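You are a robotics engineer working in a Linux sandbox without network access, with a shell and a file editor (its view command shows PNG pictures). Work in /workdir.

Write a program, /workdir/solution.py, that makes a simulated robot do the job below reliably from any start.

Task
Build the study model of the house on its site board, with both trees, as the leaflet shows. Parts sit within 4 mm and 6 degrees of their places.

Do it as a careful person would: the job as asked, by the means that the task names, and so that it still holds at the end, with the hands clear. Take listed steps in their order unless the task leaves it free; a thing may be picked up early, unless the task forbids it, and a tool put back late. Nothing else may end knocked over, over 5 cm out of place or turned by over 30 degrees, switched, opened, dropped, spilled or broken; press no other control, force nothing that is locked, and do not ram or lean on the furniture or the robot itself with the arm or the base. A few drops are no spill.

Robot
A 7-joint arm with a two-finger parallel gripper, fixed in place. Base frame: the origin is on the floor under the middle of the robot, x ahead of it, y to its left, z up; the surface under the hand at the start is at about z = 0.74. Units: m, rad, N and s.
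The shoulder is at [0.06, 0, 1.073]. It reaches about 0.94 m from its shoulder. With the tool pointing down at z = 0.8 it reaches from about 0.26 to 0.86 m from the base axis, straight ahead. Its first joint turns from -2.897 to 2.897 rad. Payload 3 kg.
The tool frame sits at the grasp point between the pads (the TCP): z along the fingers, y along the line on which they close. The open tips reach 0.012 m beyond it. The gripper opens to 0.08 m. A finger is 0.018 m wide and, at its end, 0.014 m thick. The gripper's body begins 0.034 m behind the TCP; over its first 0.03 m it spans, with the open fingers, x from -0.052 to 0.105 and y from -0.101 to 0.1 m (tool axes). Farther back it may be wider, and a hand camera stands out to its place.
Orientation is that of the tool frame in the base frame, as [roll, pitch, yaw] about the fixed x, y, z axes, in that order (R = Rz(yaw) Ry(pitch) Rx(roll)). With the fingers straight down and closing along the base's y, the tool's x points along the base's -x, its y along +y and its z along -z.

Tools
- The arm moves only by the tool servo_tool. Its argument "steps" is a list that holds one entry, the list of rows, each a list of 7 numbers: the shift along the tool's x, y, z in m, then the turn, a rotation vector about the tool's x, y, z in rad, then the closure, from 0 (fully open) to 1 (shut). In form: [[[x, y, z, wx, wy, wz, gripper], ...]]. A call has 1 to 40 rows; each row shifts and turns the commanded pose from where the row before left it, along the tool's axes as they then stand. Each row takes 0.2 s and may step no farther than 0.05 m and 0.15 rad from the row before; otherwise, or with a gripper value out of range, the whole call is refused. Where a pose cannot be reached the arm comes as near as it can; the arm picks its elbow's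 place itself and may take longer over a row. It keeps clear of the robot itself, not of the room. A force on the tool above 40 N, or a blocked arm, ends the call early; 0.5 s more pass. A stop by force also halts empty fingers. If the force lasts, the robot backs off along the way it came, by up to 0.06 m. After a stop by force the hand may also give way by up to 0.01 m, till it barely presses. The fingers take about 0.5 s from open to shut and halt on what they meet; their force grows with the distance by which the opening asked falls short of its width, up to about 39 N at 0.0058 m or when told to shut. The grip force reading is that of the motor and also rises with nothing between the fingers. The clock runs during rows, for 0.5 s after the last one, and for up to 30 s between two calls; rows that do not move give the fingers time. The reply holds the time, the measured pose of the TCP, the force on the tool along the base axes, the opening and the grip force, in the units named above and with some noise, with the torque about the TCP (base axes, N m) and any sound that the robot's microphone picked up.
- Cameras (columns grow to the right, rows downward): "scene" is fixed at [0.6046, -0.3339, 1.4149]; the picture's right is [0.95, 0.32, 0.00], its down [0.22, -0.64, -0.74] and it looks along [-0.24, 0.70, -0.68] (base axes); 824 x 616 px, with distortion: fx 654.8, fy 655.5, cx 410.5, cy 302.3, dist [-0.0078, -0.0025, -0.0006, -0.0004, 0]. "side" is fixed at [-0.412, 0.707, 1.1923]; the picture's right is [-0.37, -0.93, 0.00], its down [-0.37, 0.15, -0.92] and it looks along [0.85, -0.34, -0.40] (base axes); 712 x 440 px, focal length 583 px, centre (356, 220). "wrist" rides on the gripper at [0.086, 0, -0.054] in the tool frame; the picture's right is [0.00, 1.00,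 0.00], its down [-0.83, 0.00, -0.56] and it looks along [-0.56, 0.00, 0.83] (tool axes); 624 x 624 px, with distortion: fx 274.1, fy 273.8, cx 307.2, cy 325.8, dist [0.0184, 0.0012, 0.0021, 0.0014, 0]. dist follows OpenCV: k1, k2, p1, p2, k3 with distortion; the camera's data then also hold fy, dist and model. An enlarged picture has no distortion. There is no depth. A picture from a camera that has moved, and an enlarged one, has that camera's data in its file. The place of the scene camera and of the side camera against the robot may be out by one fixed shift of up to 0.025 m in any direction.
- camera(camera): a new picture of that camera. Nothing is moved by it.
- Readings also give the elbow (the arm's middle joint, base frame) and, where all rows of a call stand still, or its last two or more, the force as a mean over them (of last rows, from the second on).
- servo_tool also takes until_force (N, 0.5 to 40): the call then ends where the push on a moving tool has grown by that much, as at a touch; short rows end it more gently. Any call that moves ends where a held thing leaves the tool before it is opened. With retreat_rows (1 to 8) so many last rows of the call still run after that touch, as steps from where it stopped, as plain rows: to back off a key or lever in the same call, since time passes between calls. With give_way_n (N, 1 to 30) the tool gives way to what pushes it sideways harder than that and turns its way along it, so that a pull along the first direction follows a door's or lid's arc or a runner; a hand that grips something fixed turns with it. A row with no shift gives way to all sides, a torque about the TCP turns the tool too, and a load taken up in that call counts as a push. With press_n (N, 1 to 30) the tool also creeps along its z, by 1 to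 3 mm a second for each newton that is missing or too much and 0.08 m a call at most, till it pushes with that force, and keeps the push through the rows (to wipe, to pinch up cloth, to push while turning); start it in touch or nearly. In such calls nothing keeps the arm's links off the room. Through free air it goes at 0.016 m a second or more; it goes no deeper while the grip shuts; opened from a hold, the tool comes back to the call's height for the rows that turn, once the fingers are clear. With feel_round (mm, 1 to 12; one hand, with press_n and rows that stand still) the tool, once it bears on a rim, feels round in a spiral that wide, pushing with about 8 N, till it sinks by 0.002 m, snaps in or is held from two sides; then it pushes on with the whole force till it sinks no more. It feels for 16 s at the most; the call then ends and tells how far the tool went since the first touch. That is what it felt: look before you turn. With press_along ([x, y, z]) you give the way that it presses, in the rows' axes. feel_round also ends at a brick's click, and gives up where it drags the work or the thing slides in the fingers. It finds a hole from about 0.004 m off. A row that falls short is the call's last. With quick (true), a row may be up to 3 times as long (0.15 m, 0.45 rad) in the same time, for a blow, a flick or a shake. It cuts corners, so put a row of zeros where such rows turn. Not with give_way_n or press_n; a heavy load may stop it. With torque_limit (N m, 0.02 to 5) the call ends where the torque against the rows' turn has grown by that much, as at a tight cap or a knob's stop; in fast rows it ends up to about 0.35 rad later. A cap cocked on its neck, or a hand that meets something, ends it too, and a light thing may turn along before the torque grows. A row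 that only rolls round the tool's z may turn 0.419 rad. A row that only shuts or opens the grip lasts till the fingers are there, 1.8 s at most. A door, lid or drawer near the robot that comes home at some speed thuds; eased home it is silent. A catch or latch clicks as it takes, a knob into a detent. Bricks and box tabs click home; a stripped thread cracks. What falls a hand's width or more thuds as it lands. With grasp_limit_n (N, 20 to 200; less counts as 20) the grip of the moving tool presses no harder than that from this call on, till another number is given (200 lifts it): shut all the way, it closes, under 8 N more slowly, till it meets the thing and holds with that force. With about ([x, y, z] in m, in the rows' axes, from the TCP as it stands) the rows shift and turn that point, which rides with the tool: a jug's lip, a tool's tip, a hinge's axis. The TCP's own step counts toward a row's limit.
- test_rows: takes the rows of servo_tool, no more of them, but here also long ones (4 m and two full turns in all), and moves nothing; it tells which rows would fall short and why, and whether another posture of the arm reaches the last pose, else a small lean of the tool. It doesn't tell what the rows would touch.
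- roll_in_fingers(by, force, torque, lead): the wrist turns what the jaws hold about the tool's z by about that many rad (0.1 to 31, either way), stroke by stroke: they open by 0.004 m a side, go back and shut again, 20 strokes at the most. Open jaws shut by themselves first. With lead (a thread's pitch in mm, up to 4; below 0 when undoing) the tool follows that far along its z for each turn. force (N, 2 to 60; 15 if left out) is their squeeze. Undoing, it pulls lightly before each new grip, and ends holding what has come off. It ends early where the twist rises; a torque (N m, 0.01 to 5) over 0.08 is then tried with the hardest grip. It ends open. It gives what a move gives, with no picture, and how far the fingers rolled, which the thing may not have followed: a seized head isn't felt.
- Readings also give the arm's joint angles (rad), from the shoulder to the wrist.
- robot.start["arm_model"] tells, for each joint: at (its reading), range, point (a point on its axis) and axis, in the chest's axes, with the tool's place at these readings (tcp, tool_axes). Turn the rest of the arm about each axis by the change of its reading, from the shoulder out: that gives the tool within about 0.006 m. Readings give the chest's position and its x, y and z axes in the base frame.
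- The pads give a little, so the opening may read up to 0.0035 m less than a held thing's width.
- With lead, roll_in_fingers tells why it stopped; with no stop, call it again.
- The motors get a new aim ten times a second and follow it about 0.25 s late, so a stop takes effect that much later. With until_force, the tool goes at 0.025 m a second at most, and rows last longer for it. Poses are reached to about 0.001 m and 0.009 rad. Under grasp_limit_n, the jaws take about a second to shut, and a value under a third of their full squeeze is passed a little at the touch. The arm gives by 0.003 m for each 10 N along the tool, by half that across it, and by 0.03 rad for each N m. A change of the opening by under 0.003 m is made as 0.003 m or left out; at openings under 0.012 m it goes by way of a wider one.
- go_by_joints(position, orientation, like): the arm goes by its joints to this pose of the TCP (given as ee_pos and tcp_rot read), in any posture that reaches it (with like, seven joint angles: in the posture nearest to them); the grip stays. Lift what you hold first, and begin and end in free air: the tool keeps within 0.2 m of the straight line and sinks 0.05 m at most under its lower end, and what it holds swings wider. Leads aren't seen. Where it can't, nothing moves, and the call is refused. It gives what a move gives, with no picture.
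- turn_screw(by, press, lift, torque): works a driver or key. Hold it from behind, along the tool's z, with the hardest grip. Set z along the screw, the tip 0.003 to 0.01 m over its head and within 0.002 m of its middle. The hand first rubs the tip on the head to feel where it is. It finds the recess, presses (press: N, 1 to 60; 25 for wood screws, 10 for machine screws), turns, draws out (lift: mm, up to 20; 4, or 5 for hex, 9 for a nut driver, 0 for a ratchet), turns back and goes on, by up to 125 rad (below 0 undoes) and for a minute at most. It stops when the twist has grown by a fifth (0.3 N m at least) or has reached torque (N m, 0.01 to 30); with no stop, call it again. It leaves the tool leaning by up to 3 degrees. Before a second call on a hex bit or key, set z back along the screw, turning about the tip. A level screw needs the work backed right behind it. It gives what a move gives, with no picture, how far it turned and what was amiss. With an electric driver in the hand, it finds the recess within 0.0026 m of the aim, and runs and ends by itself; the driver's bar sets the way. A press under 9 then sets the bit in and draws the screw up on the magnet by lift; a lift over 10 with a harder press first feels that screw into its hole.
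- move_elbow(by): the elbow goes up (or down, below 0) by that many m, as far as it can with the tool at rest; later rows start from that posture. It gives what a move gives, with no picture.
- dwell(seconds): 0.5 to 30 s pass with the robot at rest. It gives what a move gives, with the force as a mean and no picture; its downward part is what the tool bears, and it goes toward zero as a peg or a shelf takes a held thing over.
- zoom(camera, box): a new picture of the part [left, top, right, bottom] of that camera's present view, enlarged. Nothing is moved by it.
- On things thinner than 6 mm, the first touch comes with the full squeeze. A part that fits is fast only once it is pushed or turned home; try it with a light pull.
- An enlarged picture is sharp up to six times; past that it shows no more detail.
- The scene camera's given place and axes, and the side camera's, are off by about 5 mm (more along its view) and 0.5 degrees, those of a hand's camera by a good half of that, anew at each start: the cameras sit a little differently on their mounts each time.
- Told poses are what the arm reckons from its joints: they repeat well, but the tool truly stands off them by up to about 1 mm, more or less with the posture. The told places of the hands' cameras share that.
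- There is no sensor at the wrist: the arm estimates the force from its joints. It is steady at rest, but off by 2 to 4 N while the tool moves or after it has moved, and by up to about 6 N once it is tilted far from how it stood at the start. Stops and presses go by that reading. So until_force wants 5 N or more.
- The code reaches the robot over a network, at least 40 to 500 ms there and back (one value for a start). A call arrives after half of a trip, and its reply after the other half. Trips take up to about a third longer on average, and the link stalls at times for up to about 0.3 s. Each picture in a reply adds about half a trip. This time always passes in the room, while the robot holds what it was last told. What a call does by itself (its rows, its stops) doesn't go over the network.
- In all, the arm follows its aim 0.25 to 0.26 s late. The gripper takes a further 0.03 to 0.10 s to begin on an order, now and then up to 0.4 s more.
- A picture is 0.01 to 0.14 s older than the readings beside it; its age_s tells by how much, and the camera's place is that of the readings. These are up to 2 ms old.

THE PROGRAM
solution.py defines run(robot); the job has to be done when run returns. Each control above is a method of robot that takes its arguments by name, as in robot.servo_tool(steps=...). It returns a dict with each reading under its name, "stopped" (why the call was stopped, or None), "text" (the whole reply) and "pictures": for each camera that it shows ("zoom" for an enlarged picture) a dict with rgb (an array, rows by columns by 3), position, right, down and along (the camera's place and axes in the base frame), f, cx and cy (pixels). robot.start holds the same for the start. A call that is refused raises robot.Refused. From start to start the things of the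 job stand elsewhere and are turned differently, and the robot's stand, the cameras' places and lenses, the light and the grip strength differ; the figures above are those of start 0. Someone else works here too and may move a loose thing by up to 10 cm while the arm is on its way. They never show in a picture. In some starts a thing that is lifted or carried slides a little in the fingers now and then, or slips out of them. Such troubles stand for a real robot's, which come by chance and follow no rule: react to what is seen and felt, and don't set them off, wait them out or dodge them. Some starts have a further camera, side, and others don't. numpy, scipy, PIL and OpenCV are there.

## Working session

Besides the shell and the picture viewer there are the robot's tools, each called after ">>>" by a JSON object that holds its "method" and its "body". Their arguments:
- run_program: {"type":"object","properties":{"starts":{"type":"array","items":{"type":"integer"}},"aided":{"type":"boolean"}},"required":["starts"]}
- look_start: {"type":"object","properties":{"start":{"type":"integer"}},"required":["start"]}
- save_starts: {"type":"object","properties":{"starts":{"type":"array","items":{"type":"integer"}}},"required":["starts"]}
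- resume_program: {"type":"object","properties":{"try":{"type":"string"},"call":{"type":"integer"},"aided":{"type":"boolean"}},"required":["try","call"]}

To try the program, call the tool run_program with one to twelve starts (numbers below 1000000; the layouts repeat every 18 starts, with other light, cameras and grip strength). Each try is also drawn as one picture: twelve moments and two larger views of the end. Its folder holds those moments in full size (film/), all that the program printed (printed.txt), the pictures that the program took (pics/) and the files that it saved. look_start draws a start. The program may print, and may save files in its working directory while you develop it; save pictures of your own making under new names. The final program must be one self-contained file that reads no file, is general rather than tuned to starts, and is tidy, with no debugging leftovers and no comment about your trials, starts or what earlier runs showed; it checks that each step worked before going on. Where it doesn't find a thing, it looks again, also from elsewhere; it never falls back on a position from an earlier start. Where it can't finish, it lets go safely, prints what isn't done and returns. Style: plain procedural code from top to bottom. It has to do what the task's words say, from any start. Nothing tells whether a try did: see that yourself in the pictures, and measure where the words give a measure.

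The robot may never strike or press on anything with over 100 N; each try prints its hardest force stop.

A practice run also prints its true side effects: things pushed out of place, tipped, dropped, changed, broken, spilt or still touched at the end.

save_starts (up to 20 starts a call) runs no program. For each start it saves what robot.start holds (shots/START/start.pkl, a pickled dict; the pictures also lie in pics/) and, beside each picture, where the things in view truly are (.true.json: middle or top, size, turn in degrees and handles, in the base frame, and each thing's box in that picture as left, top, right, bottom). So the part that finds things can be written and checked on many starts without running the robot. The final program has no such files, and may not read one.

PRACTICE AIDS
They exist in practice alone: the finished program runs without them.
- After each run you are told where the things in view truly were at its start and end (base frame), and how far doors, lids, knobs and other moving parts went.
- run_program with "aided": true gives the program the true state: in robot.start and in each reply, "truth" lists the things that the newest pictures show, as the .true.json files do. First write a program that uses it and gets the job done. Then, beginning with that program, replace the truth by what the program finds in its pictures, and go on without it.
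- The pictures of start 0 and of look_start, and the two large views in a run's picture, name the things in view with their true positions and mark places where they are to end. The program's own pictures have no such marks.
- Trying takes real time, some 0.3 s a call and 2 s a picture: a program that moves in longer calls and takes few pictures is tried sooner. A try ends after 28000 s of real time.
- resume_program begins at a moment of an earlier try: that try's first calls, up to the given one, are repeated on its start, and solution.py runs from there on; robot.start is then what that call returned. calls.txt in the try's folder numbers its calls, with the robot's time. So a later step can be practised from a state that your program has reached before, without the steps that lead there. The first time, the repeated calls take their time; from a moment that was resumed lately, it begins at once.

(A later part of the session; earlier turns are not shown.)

```bash
cd /workdir && ls && wc -l src/*.py dev/*.py && cat src/a_math.py src/b_shape.py src/c_kit.py
```

```text
build.py
dev
mont.py
pics
runs
shots
solution.py
src
start0
t1.py
t2.py
t3.py
t4.py
t5.py
t6.py
t7.py
t8.py
t9.py
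   63 src/a_math.py
  123 src/b_shape.py
   83 src/c_kit.py
  173 src/d_fit.py
  158 src/e_arm.py
  238 src/f_see.py
  154 src/g_find.py
   39 dev/basic.py
   11 dev/dbg.py
   16 dev/ed.py
   76 dev/geo.py
   28 dev/off.py
   40 dev/rect.py
    7 dev/run_survey.py
 1209 total
"""Builds the study model of the house on its site board, in the order of the leaflet."""
import functools
import itertools

import cv2
import numpy as np
from numpy.linalg import inv, norm
from scipy.spatial.transform import Rotation

MM = 0.001
PI = np.pi
UP = np.array([0.0, 0.0, 1.0])
TABLE_HEIGHT = 0.74
WIDEST = 0.08
HAND_SIGMA = (0.4 * MM, 0.4 * MM, 0.4 * MM, 0.001, 0.001, 0.001)
ON_A_TOP = (10 * MM, 10 * MM, 0, 0, 0, 0.15)
SURE = 0.66


# ---------------------------------------------------------------- poses

def pose(R=np.eye(3), p=(0, 0, 0)):
    T = np.eye(4)
    T[:3, :3] = R
    T[:3, 3] = p
    return T


def shift(x=0.0, y=0.0, z=0.0):
    return pose(p=(x, y, z))


def turn(x=0.0, y=0.0, z=0.0):
    return pose(cv2.Rodrigues(np.array([x, y, z], float))[0])


def rotvec(R):
    return Rotation.from_matrix(R[:3, :3]).as_rotvec()


def from_six(d):
    return shift(*d[:3]) @ turn(*d[3:])


def to_six(T):
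    return np.r_[T[:3, 3], rotvec(T)]


def apply(T, points):
    return np.asarray(points) @ T[:3, :3].T + T[:3, 3]


def wrap(angle):
    return (angle + PI) % (2 * PI) - PI


def yaw_of(T):
    return np.arctan2(T[1, 0], T[0, 0])


def unit(v):
    return v / np.maximum(norm(v, axis=-1, keepdims=True), 1e-12)


# ---------------------------------------------------------------- shapes

def inside(shape, points, margin=0.0):
    """Tells which points, given in the shape's own frame, lie in its material."""
    def in_box(box, grow):
        return np.all((points > box[0] - grow) & (points < box[1] + grow), axis=-1)

    def in_rod(rod, grow):
        x, y, radius, low, high = rod
        return ((np.hypot(points[..., 0] - x, points[..., 1] - y) < radius + grow)
                & (points[..., 2] > low - grow) & (points[..., 2] < high + grow))

    hit = np.zeros(points.shape[:-1], bool)
    for box in shape["boxes"]:
        hit |= in_box(box, margin)
    for rod in shape["rods"]:
        hit |= in_rod(rod, margin)
    for height, radius in shape["balls"]:
        hit |= norm(points - height * UP, axis=-1) < radius + margin
    for box in shape["cuts"]:
        hit &= ~in_box(box, -margin)
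    for hole in shape["holes"]:
        hit &= ~in_rod(hole, -margin)
    return hit


def spaced(low, high, step):
    count = max(1, int((high - low) / step + 0.37))
    return low + (np.arange(count) + 0.5) * (high - low) / count


def edge_rows(points, along, first, second, bevel, colour, rounded=False):
    """Rows of edge samples: place, direction, the normals of both faces, bevel, colour, roundness."""
    rows = np.zeros((len(points), 15))
    rows[:, 0:3], rows[:, 3:6], rows[:, 6:9], rows[:, 9:12] = points, along, first, second
    rows[:, 12:] = bevel, list(COLOURS).index(colour), rounded
    return rows


def box_edges(shape, box, bevel, colour, step):
    """Samples those edges of a box that are outer edges of the whole shape."""
    rows = []
    axes = np.eye(3)
    quadrants = np.array([[1, 1], [1, -1], [-1, 1], [-1, -1]])
    for a, b, c in ((0, 1, 2), (1, 2, 0), (2, 0, 1)):
        for i, j in itertools.product((0, 1), repeat=2):
            run = spaced(box[0, a] + 0.8 * MM, box[1, a] - 0.8 * MM, step)
            points = np.outer(run, axes[a]) + box[i, b] * axes[b] + box[j, c] * axes[c]
            filled = inside(shape, points[:, None] + 0.1 * MM * quadrants @ axes[[b, c]])
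            keep = filled.sum(1) == 1
            side = -quadrants[filled.argmax(1)][keep]
            rows.append(edge_rows(points[keep], axes[a], side[:, :1] * axes[b], side[:, 1:] * axes[c], bevel, colour))
    return rows


def box_faces(box, step):
    """Samples the faces of a box: rows of place and normal."""
    rows = []
    for axis, side in itertools.product(range(3), (0, 1)):
        runs = [[box[side, k]] if k == axis else spaced(box[0, k], box[1, k], step) for k in range(3)]
        points = np.array(list(itertools.product(*runs)))
        rows.append(np.c_[points, np.tile(np.eye(3)[axis] * (2 * side - 1), (len(points), 1))])
    return np.vstack(rows)


def ring(count, offset=0.0):
    angles = (np.arange(count) + offset) * 2 * PI / count
    return np.c_[np.cos(angles), np.sin(angles), np.zeros(count)]


def make_shape(colours, boxes=(), cuts=(), holes=(), rods=(), balls=(), paint=(), bevel=1.0, step=2.0, symmetry=1):
    """Makes a shape from measures in mm.

    A box or cut is (x, y, length, width, bottom, top), a rod or hole (x, y, radius, bottom, top), a ball
    (height, radius) and a patch of blue paint (x, y, length, width, height). The last colour is that of
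    the last solid.
    """
    def corners(items):
        return np.array([[[x - a / 2, y - b / 2, low], [x + a / 2, y + b / 2, high]]
                         for x, y, a, b, low, high in items]).reshape(-1, 2, 3) * MM

    shape = {"boxes": corners(boxes), "cuts": corners(cuts), "holes": np.reshape(holes, (-1, 5)) * MM,
             "rods": np.reshape(rods, (-1, 5)) * MM, "balls": np.reshape(balls, (-1, 2)) * MM, "symmetry": symmetry}
    step, bevel, main = step * MM, bevel * MM, colours[0]
    edges, faces = [], []
    for number, box in enumerate(shape["boxes"]):
        colour = colours[-1] if number == len(boxes) - 1 else main
        edges += box_edges(shape, box, bevel, colour, step)
        faces.append((box_faces(box, 2 * step), colour))
    for box in shape["cuts"]:
        edges += box_edges(shape, box, 0, main, 0.6 * step)
    for x, y, radius, low, high in shape["holes"]:
        out = ring(16)
        edges.append(edge_rows(out * radius + [x, y, high], np.cross(UP, out), UP, -out, 0, main))
        if low <= 0:
            edges.append(edge_rows(out * radius + [x, y, low], np.cross(UP, out), -UP, -out, 0, main))
    for x, y, radius, low, high in shape["rods"]:
        for z in spaced(low + MM, high - 2 * MM, step):
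            edges.append(edge_rows(ring(32) * radius + [x, y, z], UP, ring(32, -0.5), ring(32, 0.5), 0, main, True))
            faces.append((np.c_[ring(8) * radius + [x, y, z], ring(8)], main))
        out = ring(16)
        z, normal = (low, -UP) if low <= 0 else (high, UP)
        edges.append(edge_rows(out * radius + [x, y, z], np.cross(UP, out), normal, out, bevel, main))
    for height, radius in shape["balls"]:
        out = np.vstack([ring(12) * np.sqrt(1 - z * z) + z * UP for z in spaced(-1, 1, 0.2)])
        faces.append((np.c_[out * radius + height * UP, out], colours[-1]))
    skin = np.vstack([np.c_[rows, np.full(len(rows), list(COLOURS).index(colour))] for rows, colour in faces])
    for x, y, a, b, z in paint:
        patch = corners([(x, y, a, b, z - 9, z)])
        rows = np.vstack(box_edges(dict(shape, boxes=patch), patch[0], 0, "blue", step))
        edges.append(rows[rows[:, 2] > (z - 0.1) * MM])
        skin[inside(dict(shape, boxes=patch), skin[:, :3], 0.1 * MM), 6] = list(COLOURS).index("blue")
    below, above = skin[:, :3] - 0.1 * MM * skin[:, 3:6], skin[:, :3] + 0.1 * MM * skin[:, 3:6]
    shape["skin"] = skin[inside(shape, below) & ~inside(shape, above)]
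    shape["edges"] = np.vstack(edges)
    points = shape["points"] = np.vstack([shape["edges"][:, :3], shape["skin"][:, :3]])
    shape["bounds"] = np.array([points.min(0), points.max(0)])
    shape["middle"] = shape["bounds"].mean(0)
    shape["centre"] = shape["skin"][:, :3].mean(0)
    shape["radius"] = norm(points - shape["middle"], axis=1).max()
    return shape



# ---------------------------------------------------------------- the kit and the leaflet's steps

# Colours as (log red/green, log blue/green, log brightness) against the board's, each with its spread.
COLOURS = {
    "board": (0.0, 0.0, -0.05, 0.04, 0.05, 0.3),
    "rack": (0.035, 0.0, -0.35, 0.04, 0.05, 0.3),
    "pine": (-0.025, 0.0, -0.08, 0.045, 0.06, 0.33),
    "beam": (0.2, -0.065, -0.6, 0.06, 0.065, 0.35),
    "red": (0.5, 0.03, -0.65, 0.11, 0.06, 0.35),
    "blue": (-0.41, 0.315, -0.18, 0.09, 0.05, 0.3),
    "white": (-0.085, 0.165, 0.03, 0.035, 0.045, 0.27),
    "grey": (-0.115, 0.215, -0.13, 0.03, 0.035, 0.22),
    "dark": (-0.155, 0.245, -0.8, 0.035, 0.035, 0.2),
    "leaf": (-0.41, -0.26, -0.48, 0.06, 0.08, 0.33),
    "table": (-0.34, 0.1, -0.66, 0.065, 0.045, 0.35),
}
TABLE = list(COLOURS).index("table")
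TO_HUES = np.array([[1, 0, 1 / 3], [-1, -1, 1 / 3], [0, 1, 1 / 3]], np.float32)
SHAPES = {
    "site board": make_shape(
        ["board"], [(0, 0, 280, 190, 0, 18)],
        cuts=[(-100, 42, 12.6, 48.6, 8, 18), (-36, 60, 80.6, 12.6, 8, 18), (42, 13.5, 48.6, 12.6, 8, 18),
              (-45, 26, 12.6, 12.6, 8, 18), (56, 56, 12.6, 12.6, 8, 18), (26, -72, 12.6, 12.6, 8, 18),
              (58, -72, 12.6, 12.6, 8, 18), (-21, -40, 66.6, 26.6, 8, 18)],
        holes=[(113, 30, 5.3, 8, 18), (-110, -60, 5.3, 8, 18)], paint=[(106.5, -45, 43, 70, 18.05)], step=3),
    "leaflet": make_shape(["white"], [(0, 148, 425, 296, 0, 3)], bevel=0.1, step=6),
    "wall rack": make_shape(
        ["rack"], [(0, 0, 170, 190, 0, 16)], step=3,
        cuts=[(0, 70, 81.6, 13.6, 6, 16)] + [(x, y, 49.6, 13.6, 6, 16) for x in (-42, 42) for y in (0, -70)]),
    "column rack": make_shape(
        ["rack"], [(0, 0, 110, 160, 0, 16)], step=3, holes=[(x, 58, 5.4, 6, 16) for x in (-33, 33)],
        cuts=[(x, y, 13.6, 13.6, 6, 16) for x in (-25, 25) for y in (-60, -5)]),
    "red wall": make_shape(["red"], [(0, 0, 48, 12, 0, 64)], bevel=0.8, symmetry=2),
    "blue wall": make_shape(["blue"], [(0, 0, 48, 12, 0, 64)], bevel=0.8, symmetry=2),
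    "window wall": make_shape(
        ["white"], [(0, 0, 80, 12, 0, 64)], cuts=[(x, 0, 20, 12.01, 28, 50) for x in (-18, 18)], bevel=0.8, symmetry=2),
    "notched wall": make_shape(
        ["white"], [(0, 0, 48, 12, 0, 52)], bevel=0.8, symmetry=2,
        cuts=[(0, 0, 16, 12.01, 17, 36)] + [(x, 0, 10.6, 12.01, 47, 52.01) for x in (-15, 15)]),
    "column": make_shape(["pine"], [(0, 0, 12, 12, 0, 64)], rods=[(0, 0, 2.9, 64, 72.6)], bevel=0.8, symmetry=4),
    "staircase": make_shape(
        ["pine"], [(-29 + 8 * k, 0, 8, 26, 0, 17 + 8.5 * k) for k in range(7)] + [(28, 0, 10, 26, 0, 76.2)], bevel=0.7),
    "long slab": make_shape(
        ["grey"], [(0, 0, 180, 56, 0, 12)], cuts=[(x, 0, 12.6, 48.6, 4, 12) for x in (-65, 45)],
        holes=[(-25, -16, 3.3, -0.01, 12), (76, 14, 3.3, -0.01, 12)], bevel=0.75),
    "terrace slab": make_shape(
        ["grey"], [(0, 0, 56, 98, 0, 12)], holes=[(x, -36, 3.3, -0.01, 12) for x in (-16, 16)], bevel=0.75),
    "beam": make_shape(
        ["beam"], [(0, 0, 144, 10, 0, 16)], cuts=[(x, 0, 12.6, 10.01, -0.01, 4) for x in (-55, 55)],
        bevel=0.7, symmetry=2),
    "roof": make_shape(
        ["dark", "blue"], [(0, 0, 96.2, 18.8, 0, 11), (0, 0, 156, 56, 11, 20), (0, 0, 50, 22, 20, 33.5)], symmetry=2),
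    "tree": make_shape(["pine", "leaf"], rods=[(0, 0, 5, 0, 50)], balls=[(58.3, 18)], bevel=0.8, symmetry=24),
}
FURNISHINGS = ("leaflet", "wall rack", "column rack")
LEAFLET_LEAN = np.radians(60.6)

# The places that the racks offer: rack, x, y and height in mm.
RACK_SLOTS = ([("wall rack", x, y, 6) for x, y in ((0, 70), (-42, 0), (42, 0), (-42, -70), (42, -70))]
              + [("column rack", x, y, 6) for x in (-25, 25) for y in (-60, -5)])

# The leaflet: each part, its foot on the board (mm), its turn (degrees) and the earlier steps that it fits into.
STEPS = [
    ("blue wall", 42, 13.5, 8, 0, ()),
    ("red wall", -100, 42, 8, 90, ()),
    ("window wall", -36, 60, 8, 0, ()),
    ("column", -45, 26, 8, 0, ()),
    ("column", 56, 56, 8, 0, ()),
    ("column", 26, -72, 8, 0, ()),
    ("column", 58, -72, 8, 0, ()),
    ("staircase", -21, -40, 8, 0, ()),
    ("long slab", -20, 42, 72, 0, (3, 4)),
    ("terrace slab", 42, -36, 72, 0, (5, 6)),
    ("notched wall", -85, 42, 76, 90, (8,)),
    ("notched wall", 25, 42, 76, 90, (8,)),
    ("beam", -30, 27, 119, 0, (10, 11)),
    ("beam", -30, 57, 119, 0, (10, 11)),
    ("roof", -30, 42, 124, 0, (12, 13)),
    ("tree", 113, 30, 8, 0, ()),
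    ("tree", -110, -60, 8, 0, ()),
]
```

```bash
cd /workdir && cat src/d_fit.py src/e_arm.py
```

```text
# ---------------------------------------------------------------- fitting shapes to pictures
#
# A link is a pose with an uncertainty. The pose of a thing or a camera is the product of a chain of links.
# A thing is {"kind", "chain"}; a view is a picture with the chain of its camera.

def link(T, sigma=(0, 0, 0, 0, 0, 0)):
    return {"T": T.copy(), "prior": T.copy(), "sigma": np.array(sigma, float)}


def where(item):
    T = np.eye(4)
    for one in item["chain"]:
        T = T @ one["T"]
    return T


def project(view, points):
    local = apply(inv(where(view)), points)
    depth = np.maximum(local[..., 2], 1e-4)
    return local[..., :2] / depth[..., None] * view["f"] + view["centre"], depth


def in_picture(view, pixels, border=2):
    height, width = view["size"]
    return np.all((pixels > border) & (pixels < [width - 1 - border, height - 1 - border]), axis=-1)


def sample(image, pixels):
    pixels = np.clip(pixels, -9999, 9999).astype(np.float32)
    return cv2.remap(image, pixels[..., 0], pixels[..., 1], cv2.INTER_LINEAR, borderMode=cv2.BORDER_REPLICATE)


def ray_spans(boxes, start, rays):
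    """Where each ray enters and leaves each box, as fractions of its length."""
    rays = np.where(np.abs(rays) < 1e-9, 1e-9, rays)
    a = (boxes[:, 0] - start) / rays[:, None]
    b = (boxes[:, 1] - start) / rays[:, None]
    return np.minimum(a, b).max(2), np.maximum(a, b).min(2)


def hidden(eye, points, solids):
    """Tells which points are hidden from the eye by the solids, a list of (shape, pose, margin)."""
    covered = np.zeros(len(points), bool)
    for shape, T, margin in solids:
        start = apply(inv(T), eye)
        rays = (points - eye) @ T[:3, :3]
        length = norm(rays, axis=1)
        part = np.clip(rays @ (shape["middle"] - start) / length ** 2, 0, 1)
        near = norm(start + part[:, None] * rays - shape["middle"], axis=1) < shape["radius"] + abs(margin)
        if not near.any():
            continue
        rays, length = rays[near], length[near]
        boxes = list(shape["boxes"])
        for x, y, radius, low, high in shape["rods"]:
            half = radius * (0.9 if margin > 0 else 0.68)
            boxes.append(np.array([[x - half, y - half, low], [x + half, y + half, high]]))
        enter, leave = ray_spans(np.array(boxes) + [[-margin], [margin]], start, rays)
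        leave = np.minimum(leave, 1 - (0.3 * MM + 2 * max(margin, 0)) / length[:, None])
        hit = (enter < leave) & (enter > 0)
        if len(shape["cuts"]) and margin <= 0:
            cut_enter, cut_leave = ray_spans(shape["cuts"] + [[margin], [-margin]], start, rays)
            hit &= ~((cut_enter[:, None] <= enter[..., None]) & (cut_leave[:, None] >= leave[..., None])).any(2)
        hit = hit.any(1)
        for height, radius in shape["balls"]:
            part = np.clip(rays @ (height * UP - start) / length ** 2, 0, 1)
            hit |= norm(start + part[:, None] * rays - height * UP, axis=1) < radius + margin
        covered[near] |= hit
    return covered


def solids_for(view, thing, others):
    """All that may hide a part of the thing in this view: itself, the other things and the robot."""
    solids = [(SHAPES[thing["kind"]], where(thing), -0.1 * MM)]
    solids += [(SHAPES[other["kind"]], where(other), 0.4 * MM) for other in others if other is not thing]
    return solids + view["robot"]


def outline(view, thing, others):
    """The samples of a thing's edges that the view shows, with their pixels and outward normals there."""
    shape, T, camera = SHAPES[thing["kind"]], where(thing), where(view)
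    eye = apply(inv(T), camera[:3, 3])
    rows = shape["edges"]
    for height, radius in shape["balls"]:
        towards = eye - height * UP
        sine = radius / norm(towards)
        side = unit(np.cross(towards, [0.6, 0.8, 0.01]))
        axes = np.array([side, np.cross(unit(towards), side), unit(towards)])
        out = (ring(48) * np.sqrt(1 - sine ** 2) + sine * UP) @ axes
        rim = edge_rows(out * radius + height * UP, np.cross(axes[2], out), axes[2], out - axes[2], 0, "leaf", True)
        rows = np.vstack([rows, rim])
    sight = unit(eye - rows[:, :3])
    first, second = (sight * rows[:, 6:9]).sum(1), (sight * rows[:, 9:12]).sum(1)
    crease = (first > 0) & (second > 0)
    keep = ((first > 0) | (second > 0)) & ~(crease & (rows[:, 14] > 0))
    share = np.where(crease, 0.5, (first > 0) == (first + second > 0))[:, None]
    local = rows[:, :3] - rows[:, 12:13] * (share * rows[:, 6:9] + (1 - share) * rows[:, 9:12])
    points = apply(T, local)
    pixels, depth = project(view, points)
    keep &= in_picture(view, pixels, 3)
    keep[keep] = ~hidden(camera[:3, 3], apply(T, rows[keep, :3]), solids_for(view, thing, others))
    rows, points, pixels, scale = rows[keep], points[keep], pixels[keep], view["f"] / depth[keep]
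    along = project(view, points + 0.1 * MM * rows[:, 3:6] @ T[:3, :3].T)[0] - pixels
    outward = project(view, points + 0.1 * MM * (rows[:, 6:9] + rows[:, 9:12]) @ T[:3, :3].T)[0] - pixels
    normal = unit(along)[:, ::-1] * [1, -1]
    normal *= np.where((normal * outward).sum(1) < 0, -1, 1)[:, None]
    return {"local": local[keep], "pixels": pixels, "normal": normal, "along": along * 10, "scale": scale,
            "crease": crease[keep], "vague": crease[keep] * rows[:, 12], "colour": rows[:, 13].astype(int)}


def find_edges(view, line, reach):
    """Looks across each edge sample for steps in colour. Adds the best few offsets and their strengths."""
    span = np.maximum(reach * line["scale"], 2.5)
    stride = max(0.5, span.max() / 40)
    count = int(span.max() / stride) + 5
    offsets = np.arange(-count, count + 1) * stride
    across = line["pixels"][:, None] + offsets[:, None] * line["normal"][:, None]
    profile = sum(sample(view["image"], across + k * line["along"][:, None]) for k in np.linspace(-0.8, 0.8, 7)) / 7
    profile = cv2.GaussianBlur(profile, (7, 1), 1.2)
    slope = norm(profile[:, 2:] - profile[:, :-2], axis=2) * max(1.0, 1.3 / stride)
    before, middle, after = slope[:, :-2], slope[:, 1:-1], slope[:, 2:]
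    places = offsets[2:-2] + 0.5 * stride * (after - before) / np.maximum(2 * middle - before - after, 1e-6)
    strength = np.where((middle > before) & (middle >= after) & (np.abs(places) < span[:, None]), middle, 0)
    strength = np.maximum(strength - 0.004, 0)
    quality = strength / (strength + 0.015) * np.sqrt(strength / (strength.max(1, keepdims=True) + 1e-9))
    best = np.arange(len(places))[:, None], np.argsort(-quality, axis=1)[:, :4]
    inner = profile[best[0], np.maximum(best[1] + 2 - max(2, int(2 / stride)), 0)]
    own = np.maximum(likeness(view, inner, line["colour"][:, None]), line["crease"][:, None])
    line.update(offsets=places[best], strength=strength[best], quality=quality[best] * (0.25 + 0.75 * own))
    return line


def edge_equations(view, thing, line, free, width):
    """The weighted linear equations that pull the thing's outline onto the edges found in one view."""
    camera = where(view)
    points = apply(where(thing), line["local"])
    pixels, depth = project(view, points)
    misses = line["offsets"] - ((pixels - line["pixels"]) * line["normal"]).sum(1)[:, None]
    tolerance = np.hypot(0.5, (width + line["vague"]) * line["scale"])[:, None]
    weights = line["quality"] / (1 + (misses / tolerance) ** 2) ** 2
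    chosen = (np.arange(len(points)), weights.argmax(1))
    sigma = np.hypot(0.8, (0.2 * MM + width + 3 * line["vague"]) * line["scale"])
    weight = np.sqrt(weights[chosen] * np.minimum(norm(line["along"], axis=1) / (MM * line["scale"]), 1)) / sigma
    pull = np.c_[line["normal"] * view["f"], -((pixels - view["centre"]) * line["normal"]).sum(1)]
    pull = pull / depth[:, None] @ camera[:3, :3].T
    jacobian = np.zeros((len(points), 6 * len(free)))
    for sign, chain in ((1, thing["chain"]), (-1, view["chain"])):
        frame = np.eye(4)
        for one in chain:
            frame = frame @ one["T"]
            for number in (k for k, other in enumerate(free) if other is one):
                moment = np.cross(points - frame[:3, 3], pull)
                jacobian[:, 6 * number:6 * number + 6] += sign * np.c_[pull @ frame[:3, :3], moment @ frame[:3, :3]]
    return jacobian * weight[:, None], misses[chosen] * weight


def fit(views, things, free, others, reaches):
    """Moves the free links until the things' outlines lie on the views' edges. Returns their covariance."""
    stiffness = np.concatenate([1 / np.maximum(one["sigma"], 1e-7) ** 2 for one in free])
    for reach in reaches:
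        lines = [(view, thing, outline(view, thing, others)) for view in views for thing in things]
        lines = [(view, thing, find_edges(view, line, reach * MM)) for view, thing, line in lines if len(line["local"])]
        for width in (0.6, 0.4, 0.25, 0.15, 0.15):
            matrix = np.diag(stiffness)
            vector = stiffness * np.concatenate([to_six(inv(one["T"]) @ one["prior"]) for one in free])
            for view, thing, line in lines:
                jacobian, misses = edge_equations(view, thing, line, free, width * reach * MM)
                matrix += jacobian.T @ jacobian
                vector += jacobian.T @ misses
            for one, step in zip(free, np.linalg.solve(matrix, vector).reshape(-1, 6)):
                one["T"] = one["T"] @ from_six(step)
    return inv(matrix)



# ---------------------------------------------------------------- moving the arm

def solid(boxes):
    """A bare shape, good for hiding things and for keeping clear of them."""
    boxes = np.reshape(boxes, (-1, 2, 3))
    low, high = boxes[:, 0].min(0), boxes[:, 1].max(0)
    corners = np.array([corner for box in boxes for corner in itertools.product(*box.T)])
    return {"boxes": boxes, "cuts": (), "rods": (), "balls": (), "corners": corners,
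            "bounds": np.array([low, high]), "middle": (low + high) / 2, "radius": norm(high - low) / 2}


@functools.lru_cache(maxsize=None)
def hand_shape(opening):
    """The gripper's body, the box and the camera on it, the wrist and both fingers, in the tool frame."""
    half = opening / 2 / MM
    boxes = [(-18, -104, -41, 18, 104, -34), (-34, -104, -112, 34, 104, -40), (-54, -25, -103, -30, 25, -48),
             (30, -22, -132, 113, 22, -35), (-60, -102, -330, 60, 60, -110)]
    for width, thickness, low, high in ((9, 14, -8, 12), (10, 18, -15, -8), (11, 22, -22, -15), (11, 28, -34, -22)):
        boxes += [(-width, half, low, width, half + thickness, high), (-width, -half - thickness, low, width, -half, high)]
    return solid(np.array(boxes) * MM)


def robot_solids(job):
    """The hand and the arm as they stand, as far as they may hide things."""
    joints = [job["shoulder"] - 0.35 * UP, job["shoulder"], np.array(job["reading"]["elbow"]),
              apply(job["hand"], -0.21 * UP)]
    solids = [(hand_shape(round(job["reading"]["opening"], 3)), job["hand"], 1 * MM)]
    for start, end in zip(joints, joints[1:]):
        along = unit(end - start)
        side = unit(np.cross(along, [0.01, 0.02, 1.0]))
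        limb = solid([-0.085, -0.085, -0.05, 0.085, 0.085, norm(end - start)])
        solids.append((limb, pose(np.c_[side, np.cross(along, side), along], start), 1 * MM))
    return solids


def take_reading(job, reply, free_air=True):
    """Takes in a reply. Rows count from the commanded pose, which is never told: a filter keeps track of it."""
    hand = pose(Rotation.from_euler("xyz", reply["tcp_rot"]).as_matrix(), reply["ee_pos"])
    job.update(reading=reply, hand=hand, hand_link=link(hand, HAND_SIGMA))
    if job["held"]:
        job["held"]["chain"][0] = job["hand_link"]
    scatter = np.diag([0.4 * MM] * 3 + [0.003] * 3) ** 2
    miss = np.r_[hand[:3, 3] - job["aim"][:3, 3], rotvec(hand @ inv(job["aim"]))]
    if reply["stopped"] or (free_air and (norm(miss[:3]) > 4 * MM or norm(miss[3:]) > 0.03)):
        job.update(aim=hand, aim_doubt=4 * scatter)
    elif free_air:
        gain = job["aim_doubt"] @ inv(job["aim_doubt"] + scatter)
        step = gain @ miss
        job["aim"] = pose(turn(*step[3:])[:3, :3] @ job["aim"][:3, :3], job["aim"][:3, 3] + step[:3])
        job["aim_doubt"] = job["aim_doubt"] - gain @ job["aim_doubt"] + 0.002 * scatter


def rows_through(job, poses, stride=None):
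    """The rows that lead through the poses; with a stride, they are cut short enough to be run."""
    rows, last = [], job["aim"]
    for T in poses:
        step = to_six(inv(last) @ T)
        count = 1 + int(max(norm(step[:3]) / stride, norm(step[3:]) / 0.145)) if stride else 1
        between = [from_six(step * k / count) for k in range(count + 1)]
        rows += [to_six(inv(a) @ b).tolist() + [job["closure"]] for a, b in zip(between, between[1:])]
        last = T
    return rows


def move(job, poses, stride=0.048, free_air=True, **options):
    """Moves the tool through the poses. Tells whether it got there without a stop."""
    rows = rows_through(job, poses, stride)
    lever = np.eye(6)
    lever[:3, 3:] = np.cross(poses[-1][:3, 3] - job["aim"][:3, 3], np.eye(3))
    for first in range(0, len(rows), 40):
        reply = job["robot"].servo_tool(steps=[rows[first:first + 40]], **options)
        if reply["stopped"]:
            note(job, "STOP", reply["stopped"], reply["ee_pos"], reply["contact_force"], reply["opening"])  #dbg
            break
    job.update(aim=poses[-1], aim_doubt=lever @ job["aim_doubt"] @ lever.T)
    take_reading(job, reply, free_air)
    return not reply["stopped"]


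def set_fingers(job, opening):
    job["closure"] = float(np.clip(1 - opening / WIDEST, 0, 1))
    take_reading(job, job["robot"].servo_tool(steps=[[[0.0] * 6 + [job["closure"]]]]), free_air=False)


def in_reach(job, poses):
    try:
        reply = job["robot"].test_rows(steps=[rows_through(job, poses)])
    except job["robot"].Refused:
        note(job, "test refused")  #dbg
        return False
    if reply.get("would fall short"): note(job, "short:", len(poses), reply["would fall short"][:200])  #dbg
    return not reply.get("would fall short")


def to_polar(job, T):
    """A tool pose as bearing and distance from the shoulder, height, the wrist's roll and the tool's lean."""
    offset = T[..., :2, 3] - job["shoulder"][:2]
    bearing = np.arctan2(offset[..., 1], offset[..., 0])
    heading = np.arctan2(-T[..., 1, 0] - T[..., 0, 1], T[..., 1, 1] - T[..., 0, 0])
    roll = wrap(bearing - heading - job["rolls"].mean()) + job["rolls"].mean()
    lean = np.arccos(np.clip(-T[..., 2, 2], -1, 1)) / np.maximum(np.hypot(T[..., 2, 0], T[..., 2, 1]), 1e-6)
    return np.stack([bearing, norm(offset, axis=-1), T[..., 2, 3], roll, -lean * T[..., 2, 1], lean * T[..., 2, 0]], -1)


def from_polar(job, bearing, distance, height, roll, lean_x=0.0, lean_y=0.0):
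    return (shift(*job["shoulder"][:2]) @ turn(z=bearing) @ shift(distance, 0, height)
            @ turn(z=-roll) @ turn(y=PI) @ turn(lean_x, lean_y))


def obstacles(job, without=()):
    """Points on all that the hand must not meet."""
    clouds = [apply(where(thing), SHAPES[thing["kind"]]["points"]) for thing in job["things"]
              if thing["chain"] and not any(thing is other for other in without)]
    clouds += [camera["T"][:3, 3] + 0.05 * ring(8) + z * UP for camera in job["fixed"].values() for z in (-0.04, 0.04)]
    return np.vstack(clouds)


def gap(points, shape, T, most=0.03):
    """The room between the points and a bare shape, up to the given most."""
    local = apply(inv(T), points)
    for axis in (2, 0, 1):
        local = local[np.abs(local[:, axis] - shape["middle"][axis]) < np.ptp(shape["bounds"][:, axis]) / 2 + most]
    for low, high in shape["boxes"]:
        beyond = np.maximum(np.maximum(low - local, local - high), 0)
        most = min(most, np.sqrt(np.einsum("ij,ij->i", beyond, beyond).min(initial=1)))
    return most


def route(job, start, goal, points, bodies):
    """The way up, round the shoulder at the lowest clear height, and down. Bodies are (shape, pose in the hand)."""
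    a, b = to_polar(job, start), to_polar(job, goal)
    length = norm(start[:2, 3] - goal[:2, 3])
    share = np.linspace(0, 1, 4 + 3 * int(max(length / 0.09, norm(a[3:] - b[3:]) / 0.56)))
    way = a + share[:, None] * (b - a)
    pull = np.clip(np.minimum(share, 1 - share) * length / 0.2, 0, 1)
    way[:, 1] += pull * (np.clip(way[:, 1], 0.36, 0.6) - way[:, 1])
    way[:, 2] = max(a[2], b[2])
    for place in way:
        while place[2] < job["table"] + 0.4 and any(
                gap(points, shape, from_polar(job, *place) @ T, 0.02) < 0.019 for shape, T in bodies):
            way[:, 2] += 0.01
    across = [from_polar(job, *place) for place in way[::3]]
    return across[:1] + across + across[-1:] + [goal]


def moving_bodies(job):
    bodies = [(hand_shape(WIDEST), np.eye(4))]
    if job["held"]:
        bodies.append((solid(SHAPES[job["held"]["kind"]]["bounds"]), inv(job["hand"]) @ where(job["held"])))
    return bodies + [(hand_shape(0.03), np.eye(4)), (hand_shape(0.0), np.eye(4))]


def travel(job, goal):
    """Takes the hand to a pose in free air. Tells whether it arrived."""
    way = route(job, job["aim"], goal, obstacles(job, [job["held"]]), moving_bodies(job))
    return in_reach(job, way) and move(job, way) and norm(job["hand"][:3, 3] - goal[:3, 3]) < 5 * MM
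```

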